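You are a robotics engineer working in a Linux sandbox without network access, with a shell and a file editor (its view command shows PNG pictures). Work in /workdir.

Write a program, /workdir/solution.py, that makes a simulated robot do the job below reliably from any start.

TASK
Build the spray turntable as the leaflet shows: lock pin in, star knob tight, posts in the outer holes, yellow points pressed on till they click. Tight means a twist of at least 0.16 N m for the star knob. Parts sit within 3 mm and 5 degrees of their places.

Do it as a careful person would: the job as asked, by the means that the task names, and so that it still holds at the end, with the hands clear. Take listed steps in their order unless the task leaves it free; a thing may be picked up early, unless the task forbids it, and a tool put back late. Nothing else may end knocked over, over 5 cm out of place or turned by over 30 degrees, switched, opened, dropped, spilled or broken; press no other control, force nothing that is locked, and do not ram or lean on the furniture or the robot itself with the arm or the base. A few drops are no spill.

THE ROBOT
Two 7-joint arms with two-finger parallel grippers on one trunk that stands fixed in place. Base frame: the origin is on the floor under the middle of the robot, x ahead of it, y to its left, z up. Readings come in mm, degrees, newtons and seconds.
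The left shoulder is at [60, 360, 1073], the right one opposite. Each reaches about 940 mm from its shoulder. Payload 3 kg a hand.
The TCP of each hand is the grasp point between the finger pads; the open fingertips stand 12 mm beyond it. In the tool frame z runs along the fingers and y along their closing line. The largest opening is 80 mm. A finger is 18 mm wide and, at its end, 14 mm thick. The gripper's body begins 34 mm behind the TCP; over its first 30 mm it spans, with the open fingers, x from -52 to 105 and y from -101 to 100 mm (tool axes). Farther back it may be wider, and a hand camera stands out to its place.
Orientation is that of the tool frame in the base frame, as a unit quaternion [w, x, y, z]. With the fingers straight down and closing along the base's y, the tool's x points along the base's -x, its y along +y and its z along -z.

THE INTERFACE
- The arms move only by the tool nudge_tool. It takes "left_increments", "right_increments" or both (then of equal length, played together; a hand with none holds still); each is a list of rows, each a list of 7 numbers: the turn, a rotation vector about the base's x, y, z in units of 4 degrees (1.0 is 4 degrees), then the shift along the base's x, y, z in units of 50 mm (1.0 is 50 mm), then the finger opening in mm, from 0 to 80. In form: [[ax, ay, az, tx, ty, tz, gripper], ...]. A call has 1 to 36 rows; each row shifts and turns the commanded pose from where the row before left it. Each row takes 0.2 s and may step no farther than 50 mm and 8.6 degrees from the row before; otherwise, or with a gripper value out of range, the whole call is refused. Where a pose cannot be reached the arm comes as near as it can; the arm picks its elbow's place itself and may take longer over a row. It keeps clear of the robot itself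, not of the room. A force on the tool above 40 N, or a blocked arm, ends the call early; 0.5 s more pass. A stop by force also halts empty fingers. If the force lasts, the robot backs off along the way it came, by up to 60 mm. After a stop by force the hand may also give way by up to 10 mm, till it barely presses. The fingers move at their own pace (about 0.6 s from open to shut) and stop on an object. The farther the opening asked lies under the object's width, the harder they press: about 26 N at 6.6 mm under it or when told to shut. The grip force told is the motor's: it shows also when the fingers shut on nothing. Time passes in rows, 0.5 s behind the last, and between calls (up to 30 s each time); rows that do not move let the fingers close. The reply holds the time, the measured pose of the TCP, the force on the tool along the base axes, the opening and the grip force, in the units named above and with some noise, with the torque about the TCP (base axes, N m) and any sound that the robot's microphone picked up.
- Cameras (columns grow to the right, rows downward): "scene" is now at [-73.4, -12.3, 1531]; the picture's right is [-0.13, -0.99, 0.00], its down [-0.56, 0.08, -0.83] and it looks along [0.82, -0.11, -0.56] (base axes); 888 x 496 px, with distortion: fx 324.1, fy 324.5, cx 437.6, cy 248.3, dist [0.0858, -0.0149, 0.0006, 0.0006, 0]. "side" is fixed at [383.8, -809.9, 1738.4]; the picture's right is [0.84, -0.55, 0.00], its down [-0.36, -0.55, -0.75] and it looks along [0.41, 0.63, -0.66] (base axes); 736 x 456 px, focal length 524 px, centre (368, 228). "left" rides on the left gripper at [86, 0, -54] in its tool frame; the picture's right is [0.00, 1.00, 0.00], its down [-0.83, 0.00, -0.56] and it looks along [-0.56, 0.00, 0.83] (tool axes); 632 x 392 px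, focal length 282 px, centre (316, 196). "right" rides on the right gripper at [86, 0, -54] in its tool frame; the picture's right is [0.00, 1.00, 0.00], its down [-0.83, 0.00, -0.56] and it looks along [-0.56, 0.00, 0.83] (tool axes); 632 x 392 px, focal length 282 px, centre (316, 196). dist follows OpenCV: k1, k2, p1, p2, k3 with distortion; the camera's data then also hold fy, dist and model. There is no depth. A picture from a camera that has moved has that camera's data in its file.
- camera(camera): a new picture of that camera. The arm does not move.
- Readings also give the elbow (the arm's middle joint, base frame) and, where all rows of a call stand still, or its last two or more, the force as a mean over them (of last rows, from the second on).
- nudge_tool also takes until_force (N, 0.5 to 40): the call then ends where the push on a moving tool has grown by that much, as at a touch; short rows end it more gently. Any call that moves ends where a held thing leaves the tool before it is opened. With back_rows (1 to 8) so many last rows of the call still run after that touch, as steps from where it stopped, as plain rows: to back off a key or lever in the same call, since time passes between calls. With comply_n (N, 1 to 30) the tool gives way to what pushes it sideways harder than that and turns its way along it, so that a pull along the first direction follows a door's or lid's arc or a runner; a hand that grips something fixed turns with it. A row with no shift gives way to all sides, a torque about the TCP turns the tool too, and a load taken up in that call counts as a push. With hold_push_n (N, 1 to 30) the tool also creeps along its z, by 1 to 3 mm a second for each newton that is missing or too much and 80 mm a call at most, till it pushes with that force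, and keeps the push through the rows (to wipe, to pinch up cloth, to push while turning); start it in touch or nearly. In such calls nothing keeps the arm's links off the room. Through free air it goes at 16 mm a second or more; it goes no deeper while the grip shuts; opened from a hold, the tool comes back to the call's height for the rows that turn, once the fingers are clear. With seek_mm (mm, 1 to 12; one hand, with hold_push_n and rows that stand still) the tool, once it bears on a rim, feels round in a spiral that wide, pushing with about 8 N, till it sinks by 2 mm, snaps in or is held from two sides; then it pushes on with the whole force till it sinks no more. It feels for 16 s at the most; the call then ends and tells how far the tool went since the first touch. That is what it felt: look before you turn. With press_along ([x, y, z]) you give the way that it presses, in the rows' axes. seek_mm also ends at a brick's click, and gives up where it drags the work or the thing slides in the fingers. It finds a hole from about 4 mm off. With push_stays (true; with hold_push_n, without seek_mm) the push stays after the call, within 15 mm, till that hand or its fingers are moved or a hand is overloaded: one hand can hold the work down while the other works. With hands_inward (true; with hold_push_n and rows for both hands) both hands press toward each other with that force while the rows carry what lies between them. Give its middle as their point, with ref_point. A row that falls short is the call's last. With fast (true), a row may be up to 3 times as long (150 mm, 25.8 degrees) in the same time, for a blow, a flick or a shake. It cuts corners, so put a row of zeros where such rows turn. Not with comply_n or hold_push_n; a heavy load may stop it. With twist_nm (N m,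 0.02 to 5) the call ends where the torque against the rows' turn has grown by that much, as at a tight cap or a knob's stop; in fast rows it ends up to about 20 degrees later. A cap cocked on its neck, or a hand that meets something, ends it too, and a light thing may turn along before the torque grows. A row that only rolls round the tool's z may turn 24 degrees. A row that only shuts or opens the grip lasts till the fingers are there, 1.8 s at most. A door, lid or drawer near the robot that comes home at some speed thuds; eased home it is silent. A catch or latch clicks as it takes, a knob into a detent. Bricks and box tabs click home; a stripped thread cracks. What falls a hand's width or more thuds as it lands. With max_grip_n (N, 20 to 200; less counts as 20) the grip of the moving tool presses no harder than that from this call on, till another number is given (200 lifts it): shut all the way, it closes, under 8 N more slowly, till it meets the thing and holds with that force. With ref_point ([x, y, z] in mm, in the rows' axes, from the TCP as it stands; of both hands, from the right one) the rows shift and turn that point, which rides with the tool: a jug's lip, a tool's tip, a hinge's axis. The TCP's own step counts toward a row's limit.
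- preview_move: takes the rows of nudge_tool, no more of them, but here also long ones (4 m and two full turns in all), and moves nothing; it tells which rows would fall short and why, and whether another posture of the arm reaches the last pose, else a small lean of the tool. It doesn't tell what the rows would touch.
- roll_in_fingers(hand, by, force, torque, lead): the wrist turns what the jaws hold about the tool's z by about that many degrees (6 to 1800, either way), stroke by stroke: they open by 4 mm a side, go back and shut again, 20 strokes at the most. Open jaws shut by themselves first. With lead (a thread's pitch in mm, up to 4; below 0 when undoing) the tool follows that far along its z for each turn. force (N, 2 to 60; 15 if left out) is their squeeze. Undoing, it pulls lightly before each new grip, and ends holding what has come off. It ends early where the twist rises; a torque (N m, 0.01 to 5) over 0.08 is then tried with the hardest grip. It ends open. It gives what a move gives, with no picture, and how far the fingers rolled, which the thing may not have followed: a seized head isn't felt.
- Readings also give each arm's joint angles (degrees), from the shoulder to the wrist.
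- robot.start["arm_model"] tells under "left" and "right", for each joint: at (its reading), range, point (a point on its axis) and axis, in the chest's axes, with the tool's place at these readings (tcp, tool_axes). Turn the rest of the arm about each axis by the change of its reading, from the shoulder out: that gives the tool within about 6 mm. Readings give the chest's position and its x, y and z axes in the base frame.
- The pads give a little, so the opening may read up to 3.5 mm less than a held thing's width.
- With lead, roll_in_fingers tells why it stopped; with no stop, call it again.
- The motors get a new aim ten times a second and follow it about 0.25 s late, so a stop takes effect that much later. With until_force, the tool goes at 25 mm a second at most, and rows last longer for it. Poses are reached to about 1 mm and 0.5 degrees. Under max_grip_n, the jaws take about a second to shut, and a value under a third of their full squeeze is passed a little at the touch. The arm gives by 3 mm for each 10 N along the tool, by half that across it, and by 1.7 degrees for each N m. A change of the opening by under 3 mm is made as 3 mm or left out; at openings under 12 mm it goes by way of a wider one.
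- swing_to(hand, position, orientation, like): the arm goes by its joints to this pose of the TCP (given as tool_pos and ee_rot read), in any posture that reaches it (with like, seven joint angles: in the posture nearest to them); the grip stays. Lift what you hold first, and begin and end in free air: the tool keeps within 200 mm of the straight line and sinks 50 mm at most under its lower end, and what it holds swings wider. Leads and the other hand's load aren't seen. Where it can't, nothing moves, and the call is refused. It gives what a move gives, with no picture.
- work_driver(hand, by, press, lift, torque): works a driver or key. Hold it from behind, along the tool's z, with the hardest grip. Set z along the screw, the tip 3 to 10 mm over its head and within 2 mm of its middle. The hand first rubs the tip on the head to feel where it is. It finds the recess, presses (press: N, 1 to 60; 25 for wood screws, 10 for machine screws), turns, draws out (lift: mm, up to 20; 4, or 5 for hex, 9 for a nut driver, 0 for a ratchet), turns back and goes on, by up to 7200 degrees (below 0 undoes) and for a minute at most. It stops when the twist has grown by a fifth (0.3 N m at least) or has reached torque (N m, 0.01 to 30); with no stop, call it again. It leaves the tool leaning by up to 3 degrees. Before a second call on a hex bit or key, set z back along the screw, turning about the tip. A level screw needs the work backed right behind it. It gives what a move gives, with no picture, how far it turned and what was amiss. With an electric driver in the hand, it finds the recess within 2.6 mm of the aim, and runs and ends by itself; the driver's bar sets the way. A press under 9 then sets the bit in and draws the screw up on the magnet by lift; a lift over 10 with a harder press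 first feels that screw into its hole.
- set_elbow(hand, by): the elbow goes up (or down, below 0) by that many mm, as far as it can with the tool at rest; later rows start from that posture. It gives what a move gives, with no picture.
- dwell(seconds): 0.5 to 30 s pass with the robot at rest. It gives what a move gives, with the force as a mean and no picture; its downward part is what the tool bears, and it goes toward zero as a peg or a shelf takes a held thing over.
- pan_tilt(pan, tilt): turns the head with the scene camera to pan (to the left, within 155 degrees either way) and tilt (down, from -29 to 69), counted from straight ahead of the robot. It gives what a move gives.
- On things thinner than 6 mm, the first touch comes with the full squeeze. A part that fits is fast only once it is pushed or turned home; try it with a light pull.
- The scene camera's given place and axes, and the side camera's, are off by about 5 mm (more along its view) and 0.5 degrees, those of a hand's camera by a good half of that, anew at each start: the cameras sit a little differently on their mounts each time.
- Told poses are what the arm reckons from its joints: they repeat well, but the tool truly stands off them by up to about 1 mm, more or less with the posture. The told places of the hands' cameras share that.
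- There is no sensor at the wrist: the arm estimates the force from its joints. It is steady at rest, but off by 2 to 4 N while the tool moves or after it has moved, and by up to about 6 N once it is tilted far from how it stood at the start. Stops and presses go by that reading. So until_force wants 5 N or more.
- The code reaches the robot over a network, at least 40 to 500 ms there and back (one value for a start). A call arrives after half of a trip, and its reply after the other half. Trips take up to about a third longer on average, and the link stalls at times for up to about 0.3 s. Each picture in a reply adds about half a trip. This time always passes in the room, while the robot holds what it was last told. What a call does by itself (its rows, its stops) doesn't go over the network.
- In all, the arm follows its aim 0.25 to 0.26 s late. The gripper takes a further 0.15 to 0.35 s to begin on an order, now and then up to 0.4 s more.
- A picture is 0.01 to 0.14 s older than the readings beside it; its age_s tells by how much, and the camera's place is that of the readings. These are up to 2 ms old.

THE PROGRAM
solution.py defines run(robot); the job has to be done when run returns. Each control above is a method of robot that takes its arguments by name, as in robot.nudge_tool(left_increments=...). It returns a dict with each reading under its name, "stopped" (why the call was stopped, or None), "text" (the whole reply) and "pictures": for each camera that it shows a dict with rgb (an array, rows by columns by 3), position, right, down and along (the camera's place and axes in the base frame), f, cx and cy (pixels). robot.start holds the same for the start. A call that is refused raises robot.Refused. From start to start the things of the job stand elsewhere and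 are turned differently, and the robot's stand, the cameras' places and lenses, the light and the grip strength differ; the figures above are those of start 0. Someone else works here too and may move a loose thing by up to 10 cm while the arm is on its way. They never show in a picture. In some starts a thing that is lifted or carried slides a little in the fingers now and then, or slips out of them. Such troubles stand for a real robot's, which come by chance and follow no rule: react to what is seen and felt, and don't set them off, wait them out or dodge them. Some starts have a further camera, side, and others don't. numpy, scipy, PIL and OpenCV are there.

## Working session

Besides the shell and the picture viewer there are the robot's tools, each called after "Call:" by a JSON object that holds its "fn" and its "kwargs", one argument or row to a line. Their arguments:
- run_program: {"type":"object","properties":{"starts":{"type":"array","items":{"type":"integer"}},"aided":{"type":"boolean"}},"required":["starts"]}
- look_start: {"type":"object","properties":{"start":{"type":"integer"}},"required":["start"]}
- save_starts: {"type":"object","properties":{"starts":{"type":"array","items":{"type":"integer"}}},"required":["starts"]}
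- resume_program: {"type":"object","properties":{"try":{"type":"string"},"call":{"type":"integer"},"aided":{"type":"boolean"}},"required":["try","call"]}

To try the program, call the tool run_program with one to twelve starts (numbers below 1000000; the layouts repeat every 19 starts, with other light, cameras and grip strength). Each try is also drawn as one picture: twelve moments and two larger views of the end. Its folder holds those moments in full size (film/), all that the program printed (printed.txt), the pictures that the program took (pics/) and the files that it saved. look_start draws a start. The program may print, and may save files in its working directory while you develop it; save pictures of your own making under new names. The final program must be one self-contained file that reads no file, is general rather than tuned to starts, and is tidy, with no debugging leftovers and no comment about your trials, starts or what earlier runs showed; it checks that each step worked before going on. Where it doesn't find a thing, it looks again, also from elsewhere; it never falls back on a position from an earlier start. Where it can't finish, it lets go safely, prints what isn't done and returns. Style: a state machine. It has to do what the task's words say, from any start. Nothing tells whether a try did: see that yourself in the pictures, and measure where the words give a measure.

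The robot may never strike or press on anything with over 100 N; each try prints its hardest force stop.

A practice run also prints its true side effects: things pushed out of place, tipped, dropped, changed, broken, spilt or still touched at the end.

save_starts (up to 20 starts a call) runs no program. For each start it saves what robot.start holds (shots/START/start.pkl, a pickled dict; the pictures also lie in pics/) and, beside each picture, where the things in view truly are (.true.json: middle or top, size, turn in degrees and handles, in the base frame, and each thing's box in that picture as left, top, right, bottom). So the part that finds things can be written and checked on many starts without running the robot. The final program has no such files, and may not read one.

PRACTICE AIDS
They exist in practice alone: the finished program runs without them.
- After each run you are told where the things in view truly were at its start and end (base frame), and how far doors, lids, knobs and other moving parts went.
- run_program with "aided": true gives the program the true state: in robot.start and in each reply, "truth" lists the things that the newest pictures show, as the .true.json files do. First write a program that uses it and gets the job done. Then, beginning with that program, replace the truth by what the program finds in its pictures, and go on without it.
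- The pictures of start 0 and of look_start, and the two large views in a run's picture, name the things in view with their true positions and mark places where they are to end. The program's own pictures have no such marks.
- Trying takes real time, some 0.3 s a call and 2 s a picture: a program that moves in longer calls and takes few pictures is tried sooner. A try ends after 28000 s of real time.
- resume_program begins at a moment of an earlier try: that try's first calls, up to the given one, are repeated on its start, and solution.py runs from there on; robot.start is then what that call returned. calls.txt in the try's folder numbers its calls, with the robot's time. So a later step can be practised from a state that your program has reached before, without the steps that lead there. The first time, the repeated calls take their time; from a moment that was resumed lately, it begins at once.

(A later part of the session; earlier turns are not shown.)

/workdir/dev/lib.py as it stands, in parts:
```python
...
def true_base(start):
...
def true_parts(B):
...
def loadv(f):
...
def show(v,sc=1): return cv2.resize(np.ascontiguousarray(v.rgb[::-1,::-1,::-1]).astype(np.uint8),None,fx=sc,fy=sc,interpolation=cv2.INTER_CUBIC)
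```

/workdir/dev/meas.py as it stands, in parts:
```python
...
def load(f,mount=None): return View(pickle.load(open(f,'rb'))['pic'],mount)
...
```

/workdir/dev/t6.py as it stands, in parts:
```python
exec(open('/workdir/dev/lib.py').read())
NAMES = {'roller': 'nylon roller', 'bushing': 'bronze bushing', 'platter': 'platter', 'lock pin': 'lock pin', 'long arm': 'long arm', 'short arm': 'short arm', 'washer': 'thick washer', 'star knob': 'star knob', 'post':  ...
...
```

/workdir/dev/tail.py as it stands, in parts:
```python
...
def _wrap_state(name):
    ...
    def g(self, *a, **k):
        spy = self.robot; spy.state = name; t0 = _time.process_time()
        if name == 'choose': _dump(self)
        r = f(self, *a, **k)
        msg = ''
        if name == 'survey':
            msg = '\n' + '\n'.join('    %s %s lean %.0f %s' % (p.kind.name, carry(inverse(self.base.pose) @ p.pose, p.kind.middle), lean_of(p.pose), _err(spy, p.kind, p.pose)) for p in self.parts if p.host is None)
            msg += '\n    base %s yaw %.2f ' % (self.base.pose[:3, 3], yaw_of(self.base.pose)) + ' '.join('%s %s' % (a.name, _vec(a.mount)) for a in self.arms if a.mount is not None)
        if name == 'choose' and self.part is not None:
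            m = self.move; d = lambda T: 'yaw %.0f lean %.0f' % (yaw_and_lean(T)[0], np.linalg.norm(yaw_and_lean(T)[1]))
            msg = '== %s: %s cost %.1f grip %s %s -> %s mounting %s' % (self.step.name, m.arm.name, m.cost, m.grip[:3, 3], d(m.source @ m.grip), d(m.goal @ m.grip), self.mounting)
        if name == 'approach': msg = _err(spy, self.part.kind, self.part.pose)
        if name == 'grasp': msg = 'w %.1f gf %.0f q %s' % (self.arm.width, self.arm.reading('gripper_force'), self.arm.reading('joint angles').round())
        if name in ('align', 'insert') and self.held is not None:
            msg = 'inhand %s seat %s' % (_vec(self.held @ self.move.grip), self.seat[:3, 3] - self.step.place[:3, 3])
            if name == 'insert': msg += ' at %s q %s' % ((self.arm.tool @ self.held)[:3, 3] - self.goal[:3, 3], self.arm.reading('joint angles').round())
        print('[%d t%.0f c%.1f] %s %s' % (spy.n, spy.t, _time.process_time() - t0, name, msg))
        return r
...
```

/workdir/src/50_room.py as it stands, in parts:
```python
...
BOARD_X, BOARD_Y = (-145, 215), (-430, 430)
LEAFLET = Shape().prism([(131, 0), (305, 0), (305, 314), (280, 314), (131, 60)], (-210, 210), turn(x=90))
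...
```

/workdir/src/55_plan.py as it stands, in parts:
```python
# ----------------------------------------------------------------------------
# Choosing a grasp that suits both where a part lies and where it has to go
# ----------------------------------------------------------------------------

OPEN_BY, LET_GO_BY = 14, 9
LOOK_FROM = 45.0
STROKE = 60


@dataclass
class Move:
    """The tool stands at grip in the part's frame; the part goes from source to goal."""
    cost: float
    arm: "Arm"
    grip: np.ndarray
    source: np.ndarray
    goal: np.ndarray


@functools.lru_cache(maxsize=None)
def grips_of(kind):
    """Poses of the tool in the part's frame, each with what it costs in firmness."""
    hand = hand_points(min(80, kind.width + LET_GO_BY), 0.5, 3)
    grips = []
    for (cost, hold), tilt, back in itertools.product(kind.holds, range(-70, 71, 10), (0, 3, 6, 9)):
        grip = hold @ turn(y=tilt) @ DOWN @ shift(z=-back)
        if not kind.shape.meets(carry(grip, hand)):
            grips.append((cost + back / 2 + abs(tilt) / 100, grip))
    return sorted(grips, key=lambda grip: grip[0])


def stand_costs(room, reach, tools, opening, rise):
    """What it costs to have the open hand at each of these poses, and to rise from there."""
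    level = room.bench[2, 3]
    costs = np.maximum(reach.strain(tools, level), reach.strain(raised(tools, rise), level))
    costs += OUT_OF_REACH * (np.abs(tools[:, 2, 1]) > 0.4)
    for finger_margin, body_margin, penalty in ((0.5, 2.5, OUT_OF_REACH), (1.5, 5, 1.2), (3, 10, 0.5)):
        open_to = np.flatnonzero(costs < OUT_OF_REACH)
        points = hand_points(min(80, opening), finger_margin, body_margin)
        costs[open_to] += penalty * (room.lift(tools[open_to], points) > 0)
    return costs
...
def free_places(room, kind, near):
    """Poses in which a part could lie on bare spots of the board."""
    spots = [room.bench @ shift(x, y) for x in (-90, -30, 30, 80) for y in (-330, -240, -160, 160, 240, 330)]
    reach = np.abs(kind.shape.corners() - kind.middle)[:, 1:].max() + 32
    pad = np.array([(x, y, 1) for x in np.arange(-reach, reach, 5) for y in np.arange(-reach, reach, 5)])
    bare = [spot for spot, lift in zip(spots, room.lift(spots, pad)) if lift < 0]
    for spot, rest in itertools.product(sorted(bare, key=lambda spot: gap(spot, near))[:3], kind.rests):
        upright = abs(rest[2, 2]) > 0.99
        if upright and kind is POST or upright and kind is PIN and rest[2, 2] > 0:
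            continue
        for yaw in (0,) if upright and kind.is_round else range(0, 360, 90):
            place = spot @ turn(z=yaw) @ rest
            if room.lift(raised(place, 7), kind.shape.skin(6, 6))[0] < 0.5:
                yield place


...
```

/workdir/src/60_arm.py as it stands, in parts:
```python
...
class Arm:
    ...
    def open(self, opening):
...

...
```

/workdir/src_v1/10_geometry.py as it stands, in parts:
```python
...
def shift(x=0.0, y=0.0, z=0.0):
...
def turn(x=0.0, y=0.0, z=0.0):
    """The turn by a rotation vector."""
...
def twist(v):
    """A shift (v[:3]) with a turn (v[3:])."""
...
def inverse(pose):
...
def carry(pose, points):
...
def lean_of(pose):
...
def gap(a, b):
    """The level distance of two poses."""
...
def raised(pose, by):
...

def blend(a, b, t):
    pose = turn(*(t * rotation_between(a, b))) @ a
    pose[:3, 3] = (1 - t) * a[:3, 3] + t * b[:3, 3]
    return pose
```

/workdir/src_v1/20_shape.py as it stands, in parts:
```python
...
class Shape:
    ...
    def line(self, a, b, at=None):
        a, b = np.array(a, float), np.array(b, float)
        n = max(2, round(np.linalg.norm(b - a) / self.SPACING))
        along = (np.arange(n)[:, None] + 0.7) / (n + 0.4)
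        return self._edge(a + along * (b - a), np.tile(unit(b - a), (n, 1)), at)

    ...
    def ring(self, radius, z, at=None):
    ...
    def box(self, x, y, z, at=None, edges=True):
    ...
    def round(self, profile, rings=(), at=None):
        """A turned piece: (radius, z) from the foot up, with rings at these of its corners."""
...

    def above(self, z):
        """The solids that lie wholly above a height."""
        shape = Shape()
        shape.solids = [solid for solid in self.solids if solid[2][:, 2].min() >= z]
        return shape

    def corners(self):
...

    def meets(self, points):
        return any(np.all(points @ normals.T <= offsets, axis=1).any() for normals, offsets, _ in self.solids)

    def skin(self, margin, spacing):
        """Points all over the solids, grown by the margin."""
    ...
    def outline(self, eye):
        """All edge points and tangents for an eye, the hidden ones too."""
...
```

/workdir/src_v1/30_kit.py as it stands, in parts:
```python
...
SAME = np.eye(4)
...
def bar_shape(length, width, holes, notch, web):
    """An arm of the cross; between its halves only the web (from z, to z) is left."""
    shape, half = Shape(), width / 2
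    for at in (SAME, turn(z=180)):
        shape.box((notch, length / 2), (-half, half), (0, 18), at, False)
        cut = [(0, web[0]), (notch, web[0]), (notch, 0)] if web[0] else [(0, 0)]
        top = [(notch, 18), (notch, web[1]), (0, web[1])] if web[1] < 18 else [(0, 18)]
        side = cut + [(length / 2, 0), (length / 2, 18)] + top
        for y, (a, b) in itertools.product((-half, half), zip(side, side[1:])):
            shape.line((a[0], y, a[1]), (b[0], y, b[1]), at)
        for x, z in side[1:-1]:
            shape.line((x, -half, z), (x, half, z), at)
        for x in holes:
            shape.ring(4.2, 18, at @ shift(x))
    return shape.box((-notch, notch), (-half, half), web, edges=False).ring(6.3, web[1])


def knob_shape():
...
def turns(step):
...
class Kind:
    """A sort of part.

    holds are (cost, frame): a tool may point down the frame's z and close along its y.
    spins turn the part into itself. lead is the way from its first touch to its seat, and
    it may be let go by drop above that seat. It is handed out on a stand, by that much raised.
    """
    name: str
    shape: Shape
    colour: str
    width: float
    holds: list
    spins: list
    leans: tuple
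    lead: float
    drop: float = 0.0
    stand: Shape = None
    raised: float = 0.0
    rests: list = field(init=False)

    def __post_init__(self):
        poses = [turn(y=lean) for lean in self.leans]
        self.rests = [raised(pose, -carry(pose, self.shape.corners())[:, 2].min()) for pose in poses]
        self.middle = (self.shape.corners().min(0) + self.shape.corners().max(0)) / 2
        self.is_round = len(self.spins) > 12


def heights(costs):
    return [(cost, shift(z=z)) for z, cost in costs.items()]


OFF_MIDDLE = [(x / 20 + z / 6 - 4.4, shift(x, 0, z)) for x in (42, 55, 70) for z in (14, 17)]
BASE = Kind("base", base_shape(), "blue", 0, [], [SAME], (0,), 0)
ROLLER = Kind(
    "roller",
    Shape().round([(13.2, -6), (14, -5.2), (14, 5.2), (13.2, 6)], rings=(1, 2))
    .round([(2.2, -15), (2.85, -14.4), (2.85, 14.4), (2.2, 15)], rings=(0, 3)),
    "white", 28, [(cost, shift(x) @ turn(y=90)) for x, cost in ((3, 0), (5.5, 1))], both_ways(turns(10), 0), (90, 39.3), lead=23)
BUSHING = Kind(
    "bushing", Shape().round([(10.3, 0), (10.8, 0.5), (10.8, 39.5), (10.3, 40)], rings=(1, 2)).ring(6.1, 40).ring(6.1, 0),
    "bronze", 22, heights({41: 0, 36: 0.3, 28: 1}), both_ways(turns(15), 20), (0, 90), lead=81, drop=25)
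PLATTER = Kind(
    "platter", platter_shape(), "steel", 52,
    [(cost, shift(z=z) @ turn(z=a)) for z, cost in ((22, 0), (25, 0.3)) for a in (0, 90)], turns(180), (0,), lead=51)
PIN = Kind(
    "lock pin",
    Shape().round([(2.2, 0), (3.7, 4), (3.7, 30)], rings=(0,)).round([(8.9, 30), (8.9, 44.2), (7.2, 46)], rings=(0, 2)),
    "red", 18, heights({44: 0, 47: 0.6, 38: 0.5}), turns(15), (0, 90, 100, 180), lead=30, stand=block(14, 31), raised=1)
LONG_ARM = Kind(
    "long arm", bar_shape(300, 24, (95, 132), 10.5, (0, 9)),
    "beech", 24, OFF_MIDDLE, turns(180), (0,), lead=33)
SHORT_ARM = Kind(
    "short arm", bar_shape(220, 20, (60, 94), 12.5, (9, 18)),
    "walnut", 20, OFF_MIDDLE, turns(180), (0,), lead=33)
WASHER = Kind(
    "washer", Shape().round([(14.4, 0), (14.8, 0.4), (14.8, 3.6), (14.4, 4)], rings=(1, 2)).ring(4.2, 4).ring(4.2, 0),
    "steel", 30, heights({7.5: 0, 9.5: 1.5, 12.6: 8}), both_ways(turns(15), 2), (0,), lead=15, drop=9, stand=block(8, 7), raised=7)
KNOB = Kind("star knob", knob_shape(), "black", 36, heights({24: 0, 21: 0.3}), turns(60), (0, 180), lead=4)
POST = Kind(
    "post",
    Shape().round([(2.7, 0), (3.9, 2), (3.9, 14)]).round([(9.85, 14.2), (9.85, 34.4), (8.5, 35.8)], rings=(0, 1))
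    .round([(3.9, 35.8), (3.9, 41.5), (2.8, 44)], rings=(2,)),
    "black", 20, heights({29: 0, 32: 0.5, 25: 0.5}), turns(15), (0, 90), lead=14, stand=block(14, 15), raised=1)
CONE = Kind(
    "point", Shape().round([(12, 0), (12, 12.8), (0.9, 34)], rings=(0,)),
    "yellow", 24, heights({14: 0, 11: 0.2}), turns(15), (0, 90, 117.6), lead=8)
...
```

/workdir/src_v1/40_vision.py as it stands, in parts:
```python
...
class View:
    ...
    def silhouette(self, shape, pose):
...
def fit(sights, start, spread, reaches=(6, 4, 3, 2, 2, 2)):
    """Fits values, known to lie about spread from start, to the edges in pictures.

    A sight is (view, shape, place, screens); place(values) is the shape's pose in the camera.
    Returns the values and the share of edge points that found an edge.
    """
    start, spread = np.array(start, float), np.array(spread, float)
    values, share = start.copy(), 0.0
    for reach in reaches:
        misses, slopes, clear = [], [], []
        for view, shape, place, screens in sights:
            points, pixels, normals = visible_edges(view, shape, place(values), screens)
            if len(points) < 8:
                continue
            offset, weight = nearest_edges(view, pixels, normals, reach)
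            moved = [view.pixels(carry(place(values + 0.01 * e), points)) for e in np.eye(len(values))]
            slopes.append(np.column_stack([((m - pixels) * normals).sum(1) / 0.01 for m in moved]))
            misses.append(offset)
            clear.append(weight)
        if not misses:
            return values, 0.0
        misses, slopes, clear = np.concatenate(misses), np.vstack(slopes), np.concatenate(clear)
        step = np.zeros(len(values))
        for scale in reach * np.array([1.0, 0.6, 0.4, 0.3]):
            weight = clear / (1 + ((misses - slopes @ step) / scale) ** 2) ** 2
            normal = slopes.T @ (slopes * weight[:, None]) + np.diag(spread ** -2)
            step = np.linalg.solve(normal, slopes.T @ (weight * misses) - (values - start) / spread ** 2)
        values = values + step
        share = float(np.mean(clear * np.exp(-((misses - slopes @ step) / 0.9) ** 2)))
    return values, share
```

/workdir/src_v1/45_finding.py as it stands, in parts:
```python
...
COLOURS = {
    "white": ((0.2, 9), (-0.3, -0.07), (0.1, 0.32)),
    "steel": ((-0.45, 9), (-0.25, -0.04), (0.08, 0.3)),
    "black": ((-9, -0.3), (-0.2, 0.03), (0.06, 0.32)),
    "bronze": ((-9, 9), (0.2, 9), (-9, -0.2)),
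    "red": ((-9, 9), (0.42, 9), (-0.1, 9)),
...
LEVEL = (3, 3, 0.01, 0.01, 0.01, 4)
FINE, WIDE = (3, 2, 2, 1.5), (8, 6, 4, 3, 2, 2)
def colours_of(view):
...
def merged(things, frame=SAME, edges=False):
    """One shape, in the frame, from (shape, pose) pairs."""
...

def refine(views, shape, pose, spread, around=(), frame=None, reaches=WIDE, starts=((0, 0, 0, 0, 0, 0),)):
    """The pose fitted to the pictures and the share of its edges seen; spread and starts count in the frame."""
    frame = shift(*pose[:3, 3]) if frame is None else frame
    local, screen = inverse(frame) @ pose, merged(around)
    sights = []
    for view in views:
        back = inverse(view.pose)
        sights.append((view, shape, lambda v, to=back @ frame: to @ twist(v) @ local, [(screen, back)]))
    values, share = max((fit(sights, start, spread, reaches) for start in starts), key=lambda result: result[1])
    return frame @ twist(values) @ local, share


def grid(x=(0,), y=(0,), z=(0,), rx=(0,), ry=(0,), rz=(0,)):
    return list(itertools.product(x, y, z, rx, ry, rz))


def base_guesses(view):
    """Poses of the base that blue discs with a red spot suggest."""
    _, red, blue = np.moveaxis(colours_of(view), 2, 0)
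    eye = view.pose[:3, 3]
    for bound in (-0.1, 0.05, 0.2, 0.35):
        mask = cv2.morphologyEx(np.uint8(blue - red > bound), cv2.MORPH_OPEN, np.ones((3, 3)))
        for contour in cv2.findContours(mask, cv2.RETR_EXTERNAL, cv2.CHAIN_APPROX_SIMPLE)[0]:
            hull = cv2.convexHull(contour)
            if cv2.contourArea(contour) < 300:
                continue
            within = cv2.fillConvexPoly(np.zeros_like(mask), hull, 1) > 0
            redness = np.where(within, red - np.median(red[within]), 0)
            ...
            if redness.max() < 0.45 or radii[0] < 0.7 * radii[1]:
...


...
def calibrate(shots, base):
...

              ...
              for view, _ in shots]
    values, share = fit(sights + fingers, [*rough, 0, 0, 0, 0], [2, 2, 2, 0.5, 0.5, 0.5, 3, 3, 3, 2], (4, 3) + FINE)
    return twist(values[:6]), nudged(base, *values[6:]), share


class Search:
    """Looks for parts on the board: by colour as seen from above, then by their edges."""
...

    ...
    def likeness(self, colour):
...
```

```bash
cd /workdir && cat > dev/ed.py <<'E'
def edit(p, pairs):
    p='/workdir/'+p; s=open(p).read()
    for a,b in pairs:
        assert s.count(a)==1,(p,a,s.count(a))
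        s=s.replace(a,b)
    open(p,'w').write(s)
def cut(p, start, end, new):
    p='/workdir/'+p; s=open(p).read(); i=s.index(start); j=s.index(end,i) if end else len(s)
    open(p,'w').write(s[:i]+new+s[j:])
E
python3 - <<'E'
exec(open('/workdir/dev/ed.py').read())
edit('src/20_shape.py',[
('''        n = max(2, round(np.linalg.norm(b - a) / self.SPACING))
''','''        n = np.linalg.norm(b - a) / self.SPACING
        n = max(2, round(min(n, 6 + 3 * math.sqrt(n))))
'''),
('''    def above(self, z):
        """The solids that lie wholly above a height."""
        shape = Shape()
        shape.solids = [solid for solid in self.solids if solid[2][:, 2].min() >= z]
        return shape
''','''    def near_line(self, a, b, distance):
        """The solids that come within a distance of the line from a to b."""
        shape = Shape()
        for solid in self.solids:
            middle = solid[2].mean(0)
            foot = a + np.clip((middle - a) @ (b - a) / ((b - a) @ (b - a)), 0, 1) * (b - a)
            if np.linalg.norm(middle - foot) < distance + np.linalg.norm(solid[2] - middle, axis=1).max():
                shape.solids.append(solid)
        return shape
'''),
('''    def meets(self, points):
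        return any(np.all(points @ normals.T <= offsets, axis=1).any() for normals, offsets, _ in self.solids)
''','''    def contains(self, points, margin=0.0):
        inside = [np.all(points @ normals.T <= offsets + margin, axis=1) for normals, offsets, _ in self.solids]
        return np.any(inside + [np.zeros(len(points), bool)], axis=0)
'''),
])
edit('src/55_plan.py',[('if not kind.shape.meets(carry(grip, hand)):','if not kind.shape.contains(carry(grip, hand)).any():')])
edit('src/30_kit.py',[
('''    it may be let go by drop above that seat. It is handed out on a stand, by that much raised.
''','''    it may be let go by drop above that seat. It is handed out on a stand, by that much raised.
    doubts are shifts and turns that hardly change its outline.
'''),
('''    rests: list = field(init=False)

    def __post_init__(self):
        poses = [turn(y=lean) for lean in self.leans]
''','''    doubts: list = field(default_factory=grid)

    def __post_init__(self):
        poses = [turn(x=lean) for lean in self.leans]
'''),
('''        self.is_round = len(self.spins) > 12
''','''        self.size = np.linalg.norm(self.shape.corners() - self.middle, axis=1).max()
        self.is_round = len(self.spins) > 12
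'''),
('turns(180), (0,), lead=51)','turns(180), (0,), lead=51,\n    doubts=grid(rz=range(0, 180, 6)))'),
('''"beech", 24, OFF_MIDDLE, turns(180), (0,), lead=33)''','''"beech", 24, OFF_MIDDLE, turns(180), (0, 90, 180), lead=33, doubts=grid(x=range(-140, 141, 7)))'''),
('''"walnut", 20, OFF_MIDDLE, turns(180), (0,), lead=33)''','''"walnut", 20, OFF_MIDDLE, turns(180), (0, 90, 180), lead=33, doubts=grid(x=range(-49, 50, 7)))'''),
('''KNOB = Kind("star knob", knob_shape(), "black", 36, heights({24: 0, 21: 0.3}), turns(60), (0, 180), lead=4)''',
'''KNOB = Kind(
    "star knob", knob_shape(), "black", 36, heights({24: 0, 21: 0.3}), turns(60), (0, 62, 90, 180), lead=4,
    doubts=grid(rz=range(0, 60, 15)))'''),
])
edit('src/10_geometry.py',[('''def blend(a, b, t):''','''def grid(x=(0,), y=(0,), z=(0,), rx=(0,), ry=(0,), rz=(0,)):
    """All twists with these values."""
    return list(itertools.product(x, y, z, rx, ry, rz))


def blend(a, b, t):''')])
cut('src/45_finding.py','def refine(','def base_guesses','''def refine(views, shape, pose, spread, around=(), frame=None, reaches=WIDE, starts=((0, 0, 0, 0, 0, 0),)):
    """The pose fitted to the pictures and the share of its edges seen; spread and starts count in the frame."""
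    corners = carry(pose, shape.corners())
    middle = (corners.min(0) + corners.max(0)) / 2
    frame = shift(*middle) if frame is None else frame
    local, screen = inverse(frame) @ pose, merged(around)
    sights = []
    for view in views:
        back = inverse(view.pose)
        near = screen.near_line(view.pose[:3, 3], middle, np.linalg.norm(corners - middle, axis=1).max() + 10)
        sights.append((view, shape, lambda v, to=back @ frame: to @ twist(v) @ local, [(near, back)]))
    if len(starts) > 5:
        starts = sorted(starts, key=lambda start: -fit(sights, start, spread, reaches[:1])[1])[:3]
    values, share = max((fit(sights, start, spread, reaches) for start in starts), key=lambda result: result[1])
    return frame @ twist(values) @ local, share


''')
cut('src/45_finding.py','class Search:',None,'')
open('/workdir/src/47_search.py','w').write('''# ----------------------------------------------------------------------------
# Searching the bench for loose parts, however they lie
# ----------------------------------------------------------------------------

@dataclass
class Find:
    score: float
    pose: np.ndarray
    on_stand: bool = False


@functools.lru_cache(maxsize=None)
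def probes(kind, on_stand):
    """Points just under a part's skin, counted from its middle, at which its colour should show."""
    points = kind.shape.skin(-1.0, 2.0 if kind.size < 50 else 5.0)
    points = points[~kind.shape.contains(points, -1.6)]
    if on_stand:
        points = points[points[:, 2] + kind.raised > kind.stand.corners()[:, 2].max()]
    return np.float32(np.random.default_rng(0).permutation(points)[:140] - kind.middle)


def on_board(points):
    """1 on the board, and less off it, where other things stand about."""
    x, y = points[..., 0], np.abs(points[..., 1])
    return np.clip(1 - np.max([BOARD_X[0] - x, x - BOARD_X[1] + 25, y - BOARD_Y[1]], axis=0) / 40, 0.65, 1)


class Sheet:
    """A picture with its colours counted from the board's, and the height of what is known to stand in it."""

    def __init__(self, view, bench):
        self.view, self.bench = view, bench
        self.to_camera = np.float32(inverse(view.pose) @ bench)
        self.tops = np.full(view.size[::-1], -99, np.float32)
        self.taken = np.zeros(view.size[::-1], bool)
        self.blind = cv2.dilate(np.uint8(view.silhouette(view.blind, view.pose)), np.ones((5, 5))) > 0
        self.blind |= view.silhouette(LEAFLET, bench)
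        colours = colours_of(view)
        bare = view.silhouette(Shape().box((BOARD_X[0] + 10, 120), BOARD_Y, (-1, 0)), bench)
        bare &= ~self.blind & ~view.silhouette(Shape().round([(100, 0), (100, 50)]), bench)
        self.colours = colours - np.median(colours[bare if bare.any() else ~self.blind], axis=0)
        self.likeness = None

    def cover(self, shape, pose):
        for solid in shape.solids:
            piece = Shape().solid(*solid)
            inside = self.view.silhouette(piece, pose)
            self.tops[inside] = np.maximum(self.tops[inside], carry(inverse(self.bench) @ pose, solid[2])[:, 2].max())

    def tint(self, colour, known):
        """Marks where the colour shows, apart from known things that may show it too."""
        low, high = np.array(COLOURS[colour], np.float32).T
        margins = np.minimum(self.colours - low, high - self.colours) / np.float32([0.15, 0.04, 0.05])
        self.likeness = np.clip(0.5 + margins, 0, 1).prod(2)
        for shape, pose in known:
            inside = self.view.silhouette(shape, pose)
            if inside.any() and self.likeness[inside].mean() > 0.25:
                self.likeness[cv2.dilate(np.uint8(inside), np.ones((3, 3))) > 0] = 0

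    def read(self, points, image):
        """The image's values at points in the base's frame, and whether the points are in sight."""
        pixels = self.view.pixels(points @ self.to_camera[:3, :3].T + self.to_camera[:3, 3])
        column, row = np.moveaxis(np.clip(pixels + 0.5, 0, self.view.size - 1).astype(int), -1, 0)
        values = image[row, column]
        hidden = self.blind[row, column] | (self.tops[row, column] > points[..., 2] + 3) & (values < 0.5)
        return values, self.view.inside(pixels, 0) & ~hidden


class Search:
    """Finds parts by their colour in several pictures, and then by their edges."""
    SURE, LIKELY = 0.55, 0.33
    LEVELS = (8, 20, 34, 48, 64, 82, 100, 120)
    FREE = (3, 3, 3, 5, 5, 5)

    def __init__(self, views, bench, known):
        self.bench, self.known = bench, []
        self.sheets = [Sheet(view, bench) for view in views]
        self.random = np.random.default_rng(0)
        x, y = np.arange(BOARD_X[0] - 50, BOARD_X[1] + 80, 4), np.arange(BOARD_Y[0] - 120, BOARD_Y[1] + 120, 4)
        self.cells = np.float32(np.stack(np.meshgrid(x, y, self.LEVELS), -1).reshape(-1, 3))
        for thing in known:
            self.know(*thing)

    def know(self, shape, pose):
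        self.known.append((shape, pose))
        for sheet in self.sheets if shape is not LEAFLET else ():
            sheet.cover(shape, pose)

    def tint(self, kind):
        for sheet in self.sheets:
            sheet.tint(kind.colour, [thing for thing in self.known if thing[0] is not LEAFLET])

    def spots(self, kind):
        """Points of the base's frame that show the part's colour from all sides, the likeliest first."""
        total, count = 0, 0.4
        for sheet in self.sheets:
            blurred = cv2.GaussianBlur(sheet.likeness, (0, 0), kind.width / 4 * (3 if kind is PLATTER else 1))
            values, seen = sheet.read(self.cells, blurred)
            total, count = total + np.sqrt(values) * seen, count + seen
        strength = (total / count) ** 2 * on_board(self.cells) * (1 - self.cells[:, 2] / 400)
        while strength.max() > 0.1:
            spot = self.cells[strength.argmax()]
            yield spot
            strength[np.linalg.norm((self.cells - spot) * (1, 1, 0.3), axis=1) < max(kind.width, 0.6 * kind.size)] = 0

    def best_sheets(self, point):
        seeing = [sheet for sheet in self.sheets if sheet.read(point[None], sheet.likeness)[1][0]]
        return sorted(seeing, key=lambda sheet: np.linalg.norm(carry(sheet.to_camera, point)))[:3]

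    @staticmethod
    def fill(sheets, points):
        """How much of each set of points shows the colour."""
        total, count = 0.0, 0.15 * points.shape[-2]
        for sheet in sheets:
            values, seen = sheet.read(points, sheet.likeness)
            total, count = total + (values * seen).sum(-1), count + seen.sum(-1)
        return total / count

    def climb(self, sheets, kind, poses, spread, on_stand):
        """Lets poses in the base's frame wander to where the part's colour is; returns the best few."""
        points = probes(kind, on_stand)
        poses = np.array(poses) @ shift(*kind.middle)
        for scale in np.geomspace(1, 0.1, 14):
            steps = self.random.normal(size=(len(poses), 14, 6)) * spread * scale
            steps[:, 0] = 0
            tried = np.repeat(poses[:, None], 14, 1)
            turns_ = Rotation.from_rotvec(steps[..., 3:].reshape(-1, 3), degrees=True).as_matrix()
            tried[..., :3, :3] = turns_.reshape(-1, 14, 3, 3) @ tried[..., :3, :3]
            tried[..., :3, 3] += steps[..., :3]
            placed = points @ np.float32(tried[..., :3, :3]).swapaxes(-1, -2) + np.float32(tried[..., None, :3, 3])
            fills = self.fill(sheets, placed) * on_board(tried[..., :3, 3]) + np.minimum(placed[..., 2].min(-1), 0) / 20
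            poses, fills = tried[np.arange(len(poses)), fills.argmax(1)], fills.max(1)
            keep = np.argsort(-fills)[:len(poses) if scale > 0.5 else 10]
            poses, fills = poses[keep], fills[keep]
        best = []
        for pose, fill in zip(poses @ shift(*-kind.middle), fills):
            if all(not alike(kind, pose, other, 6, 25) for _, other in best):
                best.append((fill, pose))
        return best[:3]

    def judge(self, sheets, kind, pose, on_stand=False, free=False, doubts=True):
        """Fits a pose in the robot's frame to the edges, and scores it by edges and colour."""
        views = [sheet.view for sheet in sheets]
        around = self.known + ([(kind.stand, raised(pose, -kind.raised))] if on_stand else [])
        spread = self.FREE if free else LEVEL
        pose, share = refine(views, kind.shape, pose, spread, around, reaches=(8, 5, 3, 2))
        if doubts and len(kind.doubts) > 1 and share > 0.15:
            pose, _ = refine(views, kind.shape, pose, (3, 0.01, 0.01, 0.01, 0.01, 4), around, pose, (5, 3), kind.doubts)
            pose, share = refine(views, kind.shape, pose, spread, around, reaches=(4, 3, 2))
        local = inverse(self.bench) @ pose @ shift(*kind.middle)
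        fill = self.fill(sheets, carry(local, probes(kind, on_stand)))
        buried = merged(thing for thing in self.known if thing[0] is not kind.stand).contains(
            carry(self.bench @ local, probes(kind, False)), -2).mean()
        score = share * min(1.0, fill / 0.55) * on_board(local[:3, 3]) * (buried < 0.15) * (0.92 if free else 1)
        return Find(score, pose, on_stand)

    def examine(self, kind, spot):
        """The best account of a coloured spot: a part on its stand, lying on the board, or in any pose."""
        sheets = self.best_sheets(spot)
        long = kind.size > 100
        slides = (-0.7, -0.35, 0, 0.35, 0.7) if long else (0,)

        def starts(attitudes, z):
            for attitude, slide in itertools.product(attitudes, slides):
                level = abs(attitude[2, 2]) > 0.99 and not long
                for yaw in (0,) if level else range(0, 180, 15) if long else range(0, 360, 45):
                    pose = turn(z=yaw) @ attitude
                    middle = carry(pose, kind.middle + (slide * kind.size, 0, 0))
                    yield shift(*(spot - middle)[:2], spot[2] - middle[2] if z is None else z) @ pose

        swing = 600 / max(kind.size, 25)
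        families = [(starts([SAME], kind.raised), (8, 8, 0, 0, 0, 0), True, False)] if kind.stand else []
        families.append((starts(kind.rests[:1] if long else kind.rests, 0), (8, 8, 0, 0, 0, swing), False, False))
        families.append((starts(kind.rests if kind.size > 50 else [turn(x=a) for a in range(0, 181, 45)], None),
                         (6, 6, 9, swing, swing, swing), False, True))
        best = Find(0.0, SAME)
        for poses, spread, on_stand, free in families:
            if best.score > 0.72 or not sheets:
                break
            guesses = self.climb(sheets, kind, list(poses), np.array(spread), on_stand)
            for fill, pose in guesses:
                if fill > max(0.25, 0.8 * guesses[0][0]):
                    found = self.judge(sheets, kind, self.bench @ pose, on_stand, free)
                    best = max(best, found, key=lambda find: find.score)
        return best

    def accept(self, kind, find):
        self.know(kind.shape, find.pose)
        if find.on_stand:
            self.know(kind.stand, raised(find.pose, -kind.raised))

    def confirm(self, kind, pose, free=False):
        """The part near a pose where it was before, or None."""
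        self.tint(kind)
        sheets = self.best_sheets(carry(inverse(self.bench) @ pose, kind.middle))
        found = self.judge(sheets, kind, pose, free=free, doubts=kind is KNOB and free)
        if found.score < self.SURE:
            return None
        self.accept(kind, found)
        return found

    def find(self, kind, count):
        """Up to count finds; they count as known from then on."""
        finds, unsure, tried = [], [], []
        self.tint(kind)
        while len(finds) < count and len(tried) < count + 5:
            spots = (spot for spot in self.spots(kind) if all(np.linalg.norm((spot - old)[:2]) > 15 for old in tried))
            spot = next(spots, None)
            if spot is None:
                break
            tried.append(spot)
            found = self.examine(kind, spot)
            DEBUG.append((kind.name, spot, found))
            if found.score > self.SURE:
                finds.append(found)
                self.accept(kind, found)
                self.tint(kind)
            else:
                unsure.append(found)
        for found in sorted(unsure, key=lambda find: -find.score):
            apart = all(not alike(kind, found.pose, other.pose, kind.width, 180) for other in finds)
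            if len(finds) < count and found.score > self.LIKELY and apart:
                finds.append(found)
                self.accept(kind, found)
        return finds
DEBUG=[]
''')
edit('src/30_kit.py',[('''def heights(costs):''','''def alike(kind, a, b, distance, degrees):
    """Whether two poses of a part differ by no more than this, apart from turns into itself."""
    cosine = max(np.trace(a[:3, :3].T @ b[:3, :3] @ spin[:3, :3]) - 1 for spin in kind.spins) / 2
    near = np.linalg.norm(carry(a, kind.middle) - carry(b, kind.middle)) <= distance
    return near and cosine >= math.cos(math.radians(degrees))


def heights(costs):''')])
E
cat > dev/t4.py <<'E'
exec(open('/workdir/dev/lib.py').read())
for R in sys.argv[1:]:
    st=int(R.split('start')[1]); TB=true_base(st); R='runs/'+R+'/'
    sf=sorted(glob.glob(R+'s???.pkl'))[0]; n0=int(sf[-7:-4]); B=pickle.load(open(sf,'rb'))['parts'][0][1]
    vs=[loadv(f) for f in sorted(glob.glob(R+'v*.pkl')) if int(f[-7:-4])<=n0]; vs=[v for v,d in vs if d['mount'] is not None]
    t0=time.time(); S=Search(vs,B,[(LEAFLET,B),(BASE.shape,B)]); TP=true_parts(TB); print(R,len(vs),'%.1f'%(time.time()-t0))
    for k,n in ((PLATTER,1),(ROLLER,4),(KNOB,1),(POST,4),(CONE,4),(PIN,1),(BUSHING,1),(WASHER,1),(LONG_ARM,1),(SHORT_ARM,1)):
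        DEBUG.clear(); t0=time.time(); F=S.find(k,n)
        ok=[any(kk is k and alike(k,f.pose,p,4,12) for kk,p in TP) and f.on_stand==bool(k.stand) for f in F]
        print('  %-9s %.1fs'%(k.name,time.time()-t0),'OK ' if sum(ok)==n else 'BAD',' '.join('%.2f'%f.score for _,_,f in DEBUG))
        if sum(ok)<n:
            for _,sp,f in DEBUG: print('       ',sp,'%.2f'%f.score,carry(inverse(B)@f.pose,k.middle),'lean %.0f'%lean_of(f.pose),f.on_stand)
E
python3 dev/t4.py 012_start0 012_start2
```

```text
runs/012_start0/ 4 0.1
  platter   5.2s OK  0.53 0.52 0.56
  roller    2.5s OK  0.65 0.65 0.64 0.00 0.21 0.41 0.49 0.70
  star knob 0.7s OK  0.66
  post      1.4s BAD 0.69 0.74 0.70 0.72
        [ -19. -274.    8.] 0.69 [ -28.05 -274.58   22.  ] lean 0 False
        [ -75. -274.    8.] 0.74 [ -84.94 -274.61   23.  ] lean 0 True
        [  41. -274.    8.] 0.70 [  28.85 -274.46   22.  ] lean 0 False
        [ 101. -274.    8.] 0.72 [  84.36 -274.38   23.  ] lean 0 True
  point     1.0s OK  0.82 0.90 0.88 0.93
  lock pin  0.4s OK  0.67
  bushing   0.4s OK  0.68
  washer    0.9s OK  0.20 0.00 0.59
  long arm  1.4s OK  0.72
  short arm 1.7s BAD 0.74
        [ -59. -334.    8.] 0.74 [  16.19 -337.34    7.95] lean 15 False
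runs/012_start2/ 4 0.1
  platter   1.8s OK  0.58
  roller    3.0s BAD 0.61 0.53 0.62 0.00 0.21 0.51 0.54 0.45 0.50
        [-79. 210.   8.] 0.61 [-79.16 210.88  14.  ] lean 90 False
        [-79. 330.   8.] 0.53 [-79.38 327.25  14.  ] lean 90 False
        [-79. 270.   8.] 0.62 [-78.97 269.03  14.  ] lean 90 False
        [-51.  46.  20.] 0.00 [-604.49  185.05 -977.29] lean 0 False
        [-139.  430.   20.] 0.21 [-138.17  423.91   21.  ] lean 107 False
        [-147.  254.    8.] 0.51 [-143.83  259.54   17.37] lean 88 False
        [-147. -206.    8.] 0.54 [-144.53 -204.98   22.09] lean 92 False
        [-139.  402.   48.] 0.45 [-142.8   421.67   14.  ] lean 90 False
        [-119. -430.   64.] 0.50 [-111.33 -425.53   94.67] lean 98 False
  star knob 3.1s BAD 0.32 0.34 0.34 0.24 0.62
        [ -7. 262.  20.] 0.32 [-10.44 265.02  26.58] lean 149 False
        [ -23. -274.    8.] 0.34 [ -26.23 -275.06   13.4 ] lean 180 False
        [  41. -274.    8.] 0.34 [  32.34 -274.42   13.4 ] lean 180 False
        [ -79. -274.    8.] 0.24 [ -86.97 -280.29   16.7 ] lean 91 False
        [-151. -186.   82.] 0.62 [-145.52 -175.97   61.8 ] lean 86 False
  post      1.6s OK  0.25 0.75 0.24 0.75 0.82 0.76
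  point     1.1s OK  0.93 0.88 0.85 0.94
  lock pin  0.5s OK  0.68
  bushing   0.3s OK  0.72
  washer    0.7s BAD 0.00 0.67
        [-51.  46.  20.] 0.00 [-604.49  185.05 -975.29] lean 0 False
        [-11. 330.   8.] 0.67 [ -9.78 326.74  11.47] lean 176 False
  long arm  1.4s OK  0.82
  short arm 1.0s OK  0.80
```

```bash
cd /workdir && python3 - <<'E'
exec(open('/workdir/dev/ed.py').read())
edit('src/40_vision.py',[
('''    Returns the values and the share of edge points that found an edge.
''','''    Returns the values and the share of edge points that found an edge, in the direction where it is least.
'''),
('misses, slopes, clear = [], [], []','misses, slopes, clear, across = [], [], [], []'),
('''            clear.append(weight)
''','''            clear.append(weight)
            across.append(normals)
'''),
('''        share = float(np.mean(clear * np.exp(-((misses - slopes @ step) / 0.9) ** 2)))
''','''        met, across = clear * np.exp(-((misses - slopes @ step) / 0.9) ** 2), np.vstack(across)
        shares = np.linalg.solve(across.T @ across + 0.5 * np.eye(2), (across.T * met) @ across)
        share = float(np.linalg.eigvals(shares).real.min())
'''),
])
edit('src/30_kit.py',[('turns(15), (0, 90, 100, 180), lead=30','turns(15), (90, 100, 180), lead=30'),('turns(15), (0, 90), lead=14','turns(15), (90,), lead=14')])
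edit('src/55_plan.py',[('''        if upright and kind is POST or upright and kind is PIN and rest[2, 2] > 0:
            continue
''','')])
edit('src/47_search.py',[
('''    return np.clip(1 - np.max([BOARD_X[0] - x, x - BOARD_X[1] + 25, y - BOARD_Y[1]], axis=0) / 40, 0.65, 1)''',
'''    return np.clip(1 - np.max([BOARD_X[0] + 20 - x, x - BOARD_X[1] + 20, y - BOARD_Y[1] + 10], axis=0) / 60, 0.65, 1)'''),
('''    def read(self, points, image):''','''    def spill(self, shape, pose):
        """The colour's values just outside a shape's outline."""
        inside = np.uint8(self.view.silhouette(shape, pose))
        border = cv2.dilate(inside, np.ones((13, 13))) > cv2.dilate(inside, np.ones((5, 5)))
        return self.likeness[border & ~self.blind]

    def read(self, points, image):'''),
])
cut('src/47_search.py','''        local = inverse(self.bench) @ pose @ shift(*kind.middle)''','    def accept(','''        middle = pose @ shift(*kind.middle)
        local, skin = inverse(self.bench) @ middle, carry(middle, probes(kind, False))
        fill = self.fill(sheets, carry(local, probes(kind, on_stand)))
        spill = np.concatenate([sheet.spill(kind.shape, pose) for sheet in sheets] + [[0]]).mean()
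        others = merged(thing for thing in self.known if thing[0] is not kind.stand)
        borne = not free or skin[:, 2].min() < self.bench[2, 3] + 5 or merged(self.known).contains(skin, 6).any()
        score = share * min(1.0, fill / 0.5) * min(1.0, 1.15 - spill) * on_board(local[:3, 3])
        score *= (others.contains(skin, -2).mean() < 0.15) * (1 if borne else 0.6) * (0.85 if free else 1)
        DEBUG2.append((kind.name, round(score, 2), round(share, 2), round(float(fill), 2), round(spill, 2), borne, free, on_stand, local[:3, 3], round(lean_of(pose))))
        return Find(score, pose, on_stand)

    def examine(self, kind, spot, free):
        """The best account of a coloured spot: a part on its stand or lying on the board, or else in any pose."""
        sheets, long = self.best_sheets(spot), kind.size > 100
        swing = 600 / max(kind.size, 25)

        def starts(attitudes):
            for attitude, slide in itertools.product(attitudes, (-0.7, -0.35, 0, 0.35, 0.7) if long else (0,)):
                upright = abs(attitude[2, 2]) > 0.99
                for yaw in range(0, 180, 15) if long else (0,) if upright else range(0, 360, 45):
                    pose = turn(z=yaw) @ attitude
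                    offset = spot - carry(pose, kind.middle + (slide * kind.size, 0, 0))
                    yield shift(*offset * (1, 1, free)) @ pose

        if free:
            attitudes = kind.rests if kind.size > 50 else [turn(x=lean) for lean in range(0, 181, 45)]
            families = [([attitude], (6, 6, 9, swing, swing, swing), False) for attitude in attitudes]
        else:
            families = [([shift(z=kind.raised)], (8, 8, 0, 0, 0, 0), True)] if kind.stand else []
            families += [([rest], (8, 8, 0, 0, 0, swing), False) for rest in kind.rests]
        best = Find(0.0, SAME)
        guesses = [(*guess, on_stand) for attitudes, spread, on_stand in families if sheets
                   for guess in self.climb(sheets, kind, list(starts(attitudes)), np.array(spread), on_stand)]
        for fill, pose, on_stand in guesses:
            if fill > max(0.2, 0.75 * max(guess[0] for guess in guesses)) and (free or best.score < 0.7):
                found = self.judge(sheets, kind, self.bench @ pose, on_stand, free)
                best = max(best, found, key=lambda find: find.score)
        return best

''')
cut('src/47_search.py','    def find(self','DEBUG=','''    def find(self, kind, count):
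        """Up to count finds; they count as known from then on."""
        finds, unsure = [], []
        for free in (False, True):
            tried = []
            while len(finds) < count and len(tried) < count + 2:
                self.tint(kind)
                spots = (spot for spot in self.spots(kind) if all(gap(shift(*spot), old) > 15 for old in tried))
                spot = next(spots, None)
                if spot is None:
                    break
                tried.append(shift(*spot))
                found = self.examine(kind, spot, free)
                DEBUG.append((kind.name, spot, found))
                (finds if found.score > self.SURE else unsure).append(found)
                if found.score > self.SURE:
                    self.accept(kind, found)
        for found in sorted(unsure, key=lambda find: -find.score):
            apart = all(not alike(kind, found.pose, other.pose, kind.width, 180) for other in finds)
            if len(finds) < count and found.score > self.LIKELY and apart:
                finds.append(found)
                self.accept(kind, found)
        return finds
DEBUG2=[]
''')
edit('src/47_search.py',[('SURE, LIKELY = 0.55, 0.33','SURE, LIKELY = 0.5, 0.3'),('return best[:3]','return best[:2]'),
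('''            if blurred''','') ] [:2])
edit('src/47_search.py',[('''        strength = (total / count) ** 2 * on_board(self.cells) * (1 - self.cells[:, 2] / 400)''','''        strength = (total / count) ** 2 * on_board(self.cells) ** 2 * (1 - self.cells[:, 2] / 400)''')])
edit('dev/t4.py',[("DEBUG.clear();","DEBUG.clear(); DEBUG2.clear();"),("            for _,sp,f in DEBUG: print('       ',sp,'%.2f'%f.score,carry(inverse(B)@f.pose,k.middle),'lean %.0f'%lean_of(f.pose),f.on_stand)","            for e in sorted(DEBUG2,key=lambda e:-e[2])[:8]: print('       ',*e)"),("if sum(ok)<n:","if sum(ok)<n or min(f.score for f in F)<0.5:")])
E
python3 dev/t4.py 012_start0 012_start2 012_start11 012_start1
```

```text
runs/012_start0/ 4 0.1
  platter   2.8s OK  0.50 0.50 0.55
  roller    1.4s OK  0.63 0.61 0.62 0.00 0.68
  star knob 0.6s OK  0.64
  post      1.0s OK  0.63 0.66 0.63 0.67
  point     0.9s OK  0.75 0.87 0.87 0.87
  lock pin  0.2s OK  0.61
  bushing   0.3s OK  0.65
  washer    0.4s OK  0.00 0.55
  long arm  2.6s BAD 0.72
        long arm 0.72 0.72 0.6 0.03 True False False [-109.25 -395.02    9.  ] 180
        long arm 0.65 0.65 0.61 0.05 True False False [ -88.35 -395.11    9.  ] 180
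        long arm 0.59 0.59 0.65 0.04 True False False [  50.72 -394.97    9.  ] 0
        long arm 0.59 0.59 0.65 0.04 True False False [  50.73 -394.97    9.  ] 0
        long arm 0.28 0.28 0.71 0.04 True False False [  41.13 -394.72   12.  ] 90
        long arm 0.27 0.27 0.72 0.04 True False False [  41.83 -395.11   12.  ] 90
  short arm 1.7s OK  0.70
runs/012_start2/ 4 0.1
  platter   1.0s OK  0.52
  roller    1.6s OK  0.59 0.50 0.55 0.00 0.64
  star knob 0.3s OK  0.73
  post      0.8s OK  0.73 0.73 0.76 0.75
  point     1.0s OK  0.89 0.85 0.79 0.90
  lock pin  0.3s OK  0.65
  bushing   0.2s OK  0.67
  washer    0.4s OK  0.00 0.62
  long arm  2.1s BAD 0.74
        long arm 0.74 0.74 0.6 0.03 True False False [-110.42 -394.86    9.  ] 180
        long arm 0.48 0.48 0.63 0.02 True False False [-110.72 -394.87    9.  ] 0
        long arm 0.33 0.33 0.76 0.04 True False False [  46.32 -395.22   12.  ] 90
        long arm 0.33 0.33 0.76 0.04 True False False [  46.3  -395.23   12.  ] 90
        long arm 0.31 0.31 0.71 0.11 True False False [  -1.35 -399.48    9.  ] 180
        long arm 0.1 0.1 0.67 0.06 True False False [ -20.81 -395.21    9.  ] 0
  short arm 0.7s OK  0.75
runs/012_start11/ 4 0.1
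  platter   1.7s OK  0.46 0.51
  roller    4.6s OK  0.48 0.54 0.50 0.52 0.00 0.00 0.36 0.45 0.00 0.14 0.00 0.00
        roller 0.54 0.54 0.92 0.0 True False False [-79.2 268.8  14. ] 90
        roller 0.45 0.53 0.91 0.0 True True False [-79.62 211.07  14.96] 92
        roller 0.52 0.52 0.85 0.0 True False False [-78.98 385.61  14.  ] 90
        roller 0.43 0.51 0.89 0.0 True True False [-79.54 211.12  15.03] 89
        roller 0.5 0.5 0.89 0.0 True False False [-79.14 210.5   14.  ] 90
        roller 0.48 0.48 0.91 0.0 True False False [-79.07 327.22  14.  ] 90
        roller 0.36 0.42 0.91 0.0 True True False [-79.22 327.26  15.22] 92
        roller 0.36 0.42 0.89 0.0 True True False [-79.2  211.15  15.07] 93
  star knob 0.3s OK  0.72
  post      1.0s OK  0.68 0.75 0.68 0.70
  point     1.0s OK  0.75 0.77 0.79 0.90
  lock pin  0.3s OK  0.52
  bushing   0.3s OK  0.61
  washer    0.2s OK  0.63
  long arm  1.6s BAD 0.64
        long arm 0.64 0.64 0.6 0.02 True False False [-109.54 -394.55    9.  ] 180
        long arm 0.52 0.52 0.65 0.05 True False False [  50.94 -395.48    9.  ] 0
        long arm 0.48 0.48 0.63 0.03 True False False [  32.48 -395.39    9.  ] 180
        long arm 0.13 0.13 0.74 0.03 True False False [  15.   -395.52   12.  ] 90
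        long arm 0.06 0.11 0.77 0.6 True False False [ -48.04 -418.12    9.  ] 0
        long arm 0.02 0.05 0.77 0.8 True False False [ -75.44 -413.76   12.  ] 90
  short arm 1.5s OK  0.58
runs/012_start1/ 4 0.1
  platter   0.9s OK  0.61
  roller    4.4s OK  0.46 0.44 0.48 0.00 0.59 0.05 0.47 0.45 0.46 0.00 0.04 0.00
        roller 0.59 0.59 0.86 0.0 True False False [-79.56 385.53  14.  ] 90
        roller 0.47 0.56 0.92 0.0 True True False [-79.88 269.    14.83] 85
        roller 0.47 0.56 0.92 0.0 True True False [-79.89 268.99  14.78] 85
        roller 0.47 0.56 0.91 0.0 True True False [-79.91 268.99  14.83] 95
        roller 0.47 0.55 0.91 0.0 True True False [-79.93 269.    14.81] 94
        roller 0.46 0.54 0.92 0.0 True True False [-79.9  211.1   15.04] 86
        roller 0.45 0.53 0.91 0.0 True True False [-79.86 326.98  14.95] 94
        roller 0.45 0.53 0.92 0.0 True True False [-79.88 326.96  14.89] 85
  star knob 0.3s OK  0.76
  post      0.8s OK  0.65 0.71 0.71 0.79
  point     0.9s OK  0.76 0.81 0.80 0.90
  lock pin  0.2s OK  0.67
  bushing   0.2s OK  0.81
  washer    0.2s OK  0.72
  long arm  2.2s BAD 0.66
        long arm 0.66 0.66 0.6 0.02 True False False [-108.87 -395.43    9.  ] 180
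        long arm 0.62 0.62 0.64 0.03 True False False [  51.19 -395.57    9.  ] 180
        long arm 0.45 0.45 0.63 0.02 True False False [-109.28 -395.42    9.  ] 0
        long arm 0.31 0.31 0.67 0.12 True False False [  51.87 -399.18    9.  ] 0
        long arm 0.31 0.31 0.76 0.03 True False False [  47.72 -395.44   12.  ] 90
        long arm 0.24 0.24 0.68 0.11 True False False [ -89.21 -397.52   12.  ] 90
  short arm 0.7s OK  0.73
```

```bash
cd /workdir && python3 - <<'E'
exec(open('/workdir/dev/ed.py').read())
edit('src/40_vision.py',[
('''    Returns the values and the share of edge points that found an edge, in the direction where it is least.
''','''    Returns the values, the share of edge points that found an edge (in the direction where
    it is least), and that share weighted by their number.
'''),
('            return values, 0.0\n','            return values, 0.0, 0.0\n'),
('''    return values, share
''','''    return values, share, share * math.sqrt(len(clear))
'''),
])
edit('src/45_finding.py',[
('-fit(sights, start, spread, reaches[:1])[1])[:3]','-fit(sights, start, spread, reaches[:1])[2])[:3]'),
('values, share = max((fit(sights, start, spread, reaches) for start in starts), key=lambda result: result[1])','values, share, _ = max((fit(sights, start, spread, reaches) for start in starts), key=lambda result: result[2])'),
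('values, share = fit(sights + fingers,','values, share, _ = fit(sights + fingers,'),
])
edit('src/30_kit.py',[('''            shape.ring(4.2, 18, at @ shift(x))
''','''            shape.ring(4.2, 18, at @ shift(x)).ring(4.2, 0, at @ shift(x))
'''),('.ring(6.3, web[1])','.ring(6.3, web[1]).ring(6.3, web[0])')])
edit('src/47_search.py',[
('SURE, LIKELY = 0.5, 0.3','SURE, LIKELY = 0.42, 0.27'),
('''        local, skin = inverse(self.bench) @ middle, carry(middle, probes(kind, False))
        fill = self.fill(sheets, carry(local, probes(kind, on_stand)))
''','''        skin, shown = carry(middle, probes(kind, False)), carry(inverse(self.bench) @ middle, probes(kind, on_stand))
        fill = self.fill(sheets, shown)
        in_sight = np.any([sheet.read(shown, sheet.likeness)[1] for sheet in sheets], axis=0).mean()
'''),
('''min(1.0, 1.15 - spill) * on_board(local[:3, 3])''','''min(1.0, 1.15 - spill, 0.25 + in_sight) * on_board(shown).mean()'''),
('on_stand, local[:3, 3], round','on_stand, shown.mean(0), round'),
('''        sheets = self.best_sheets(carry(inverse(self.bench) @ pose, kind.middle))
''','''        sheets = self.best_sheets(carry(inverse(self.bench) @ pose, kind.middle))
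        if not sheets:
            return None
'''),
('''        strength = (total / count) ** 2 * on_board''','''        strength = (total / count) ** 2 * (count > 1) * on_board'''),
('''self.fill(sheets, placed) * on_board(tried[..., :3, 3])''','''self.fill(sheets, placed) * on_board(placed[..., ::10, :]).mean(-1)'''),
])
E
python3 dev/t4.py 012_start0 012_start2 012_start11 012_start1 | grep -v "OK  0.[5-9][0-9 .]*$" | cut -c1-120 | head -60
```

```text
runs/012_start0/ 4 0.1
  platter   0.9s OK  0.49
        platter 0.49 0.5 0.89 0.0 True False False [132.84 317.19   7.83] 0
  washer    0.4s OK  0.00 0.54
runs/012_start2/ 4 0.1
  washer    0.4s OK  0.00 0.62
runs/012_start11/ 4 0.1
  platter   0.9s OK  0.46
        platter 0.46 0.46 0.9 0.01 True False False [133.06 317.37   7.83] 0
  roller    1.1s OK  0.48 0.54 0.50 0.52
        roller 0.54 0.54 0.92 0.0 True False False [-79.04 268.89  13.81] 90
        roller 0.52 0.52 0.85 0.0 True False False [-78.8  385.7   13.81] 90
        roller 0.5 0.5 0.89 0.0 True False False [-78.96 210.57  13.81] 90
        roller 0.48 0.48 0.9 0.0 True False False [-78.89 327.3   13.81] 90
        roller 0.31 0.31 0.73 0.02 True False False [-79.42 269.47  13.02] 39
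        roller 0.3 0.3 0.77 0.03 True False False [-78.55 210.89  13.02] 39
        roller 0.29 0.29 0.77 0.05 True False False [-79.29 327.55  13.81] 90
        roller 0.29 0.29 0.71 0.01 True False False [-78.88 327.25  13.02] 39
runs/012_start1/ 4 0.1
  roller    1.6s OK  0.46 0.44 0.48 0.00 0.59
        roller 0.59 0.59 0.86 0.0 True False False [-79.39 385.61  13.81] 90
        roller 0.48 0.48 0.91 0.0 True False False [-79.92 210.8   13.81] 90
        roller 0.46 0.46 0.92 0.0 True False False [-79.89 268.82  13.81] 90
        roller 0.44 0.44 0.92 0.0 True False False [-79.52 327.1   13.81] 90
        roller 0.35 0.35 0.71 0.0 True False False [-79.98 386.07  13.02] 39
        roller 0.32 0.32 0.73 0.01 True False False [-80.85 210.77  13.02] 39
        roller 0.32 0.32 0.7 0.03 True False False [-80.92 386.37  13.02] 39
        roller 0.31 0.31 0.71 0.0 True False False [-80.25 269.25  13.02] 39
```

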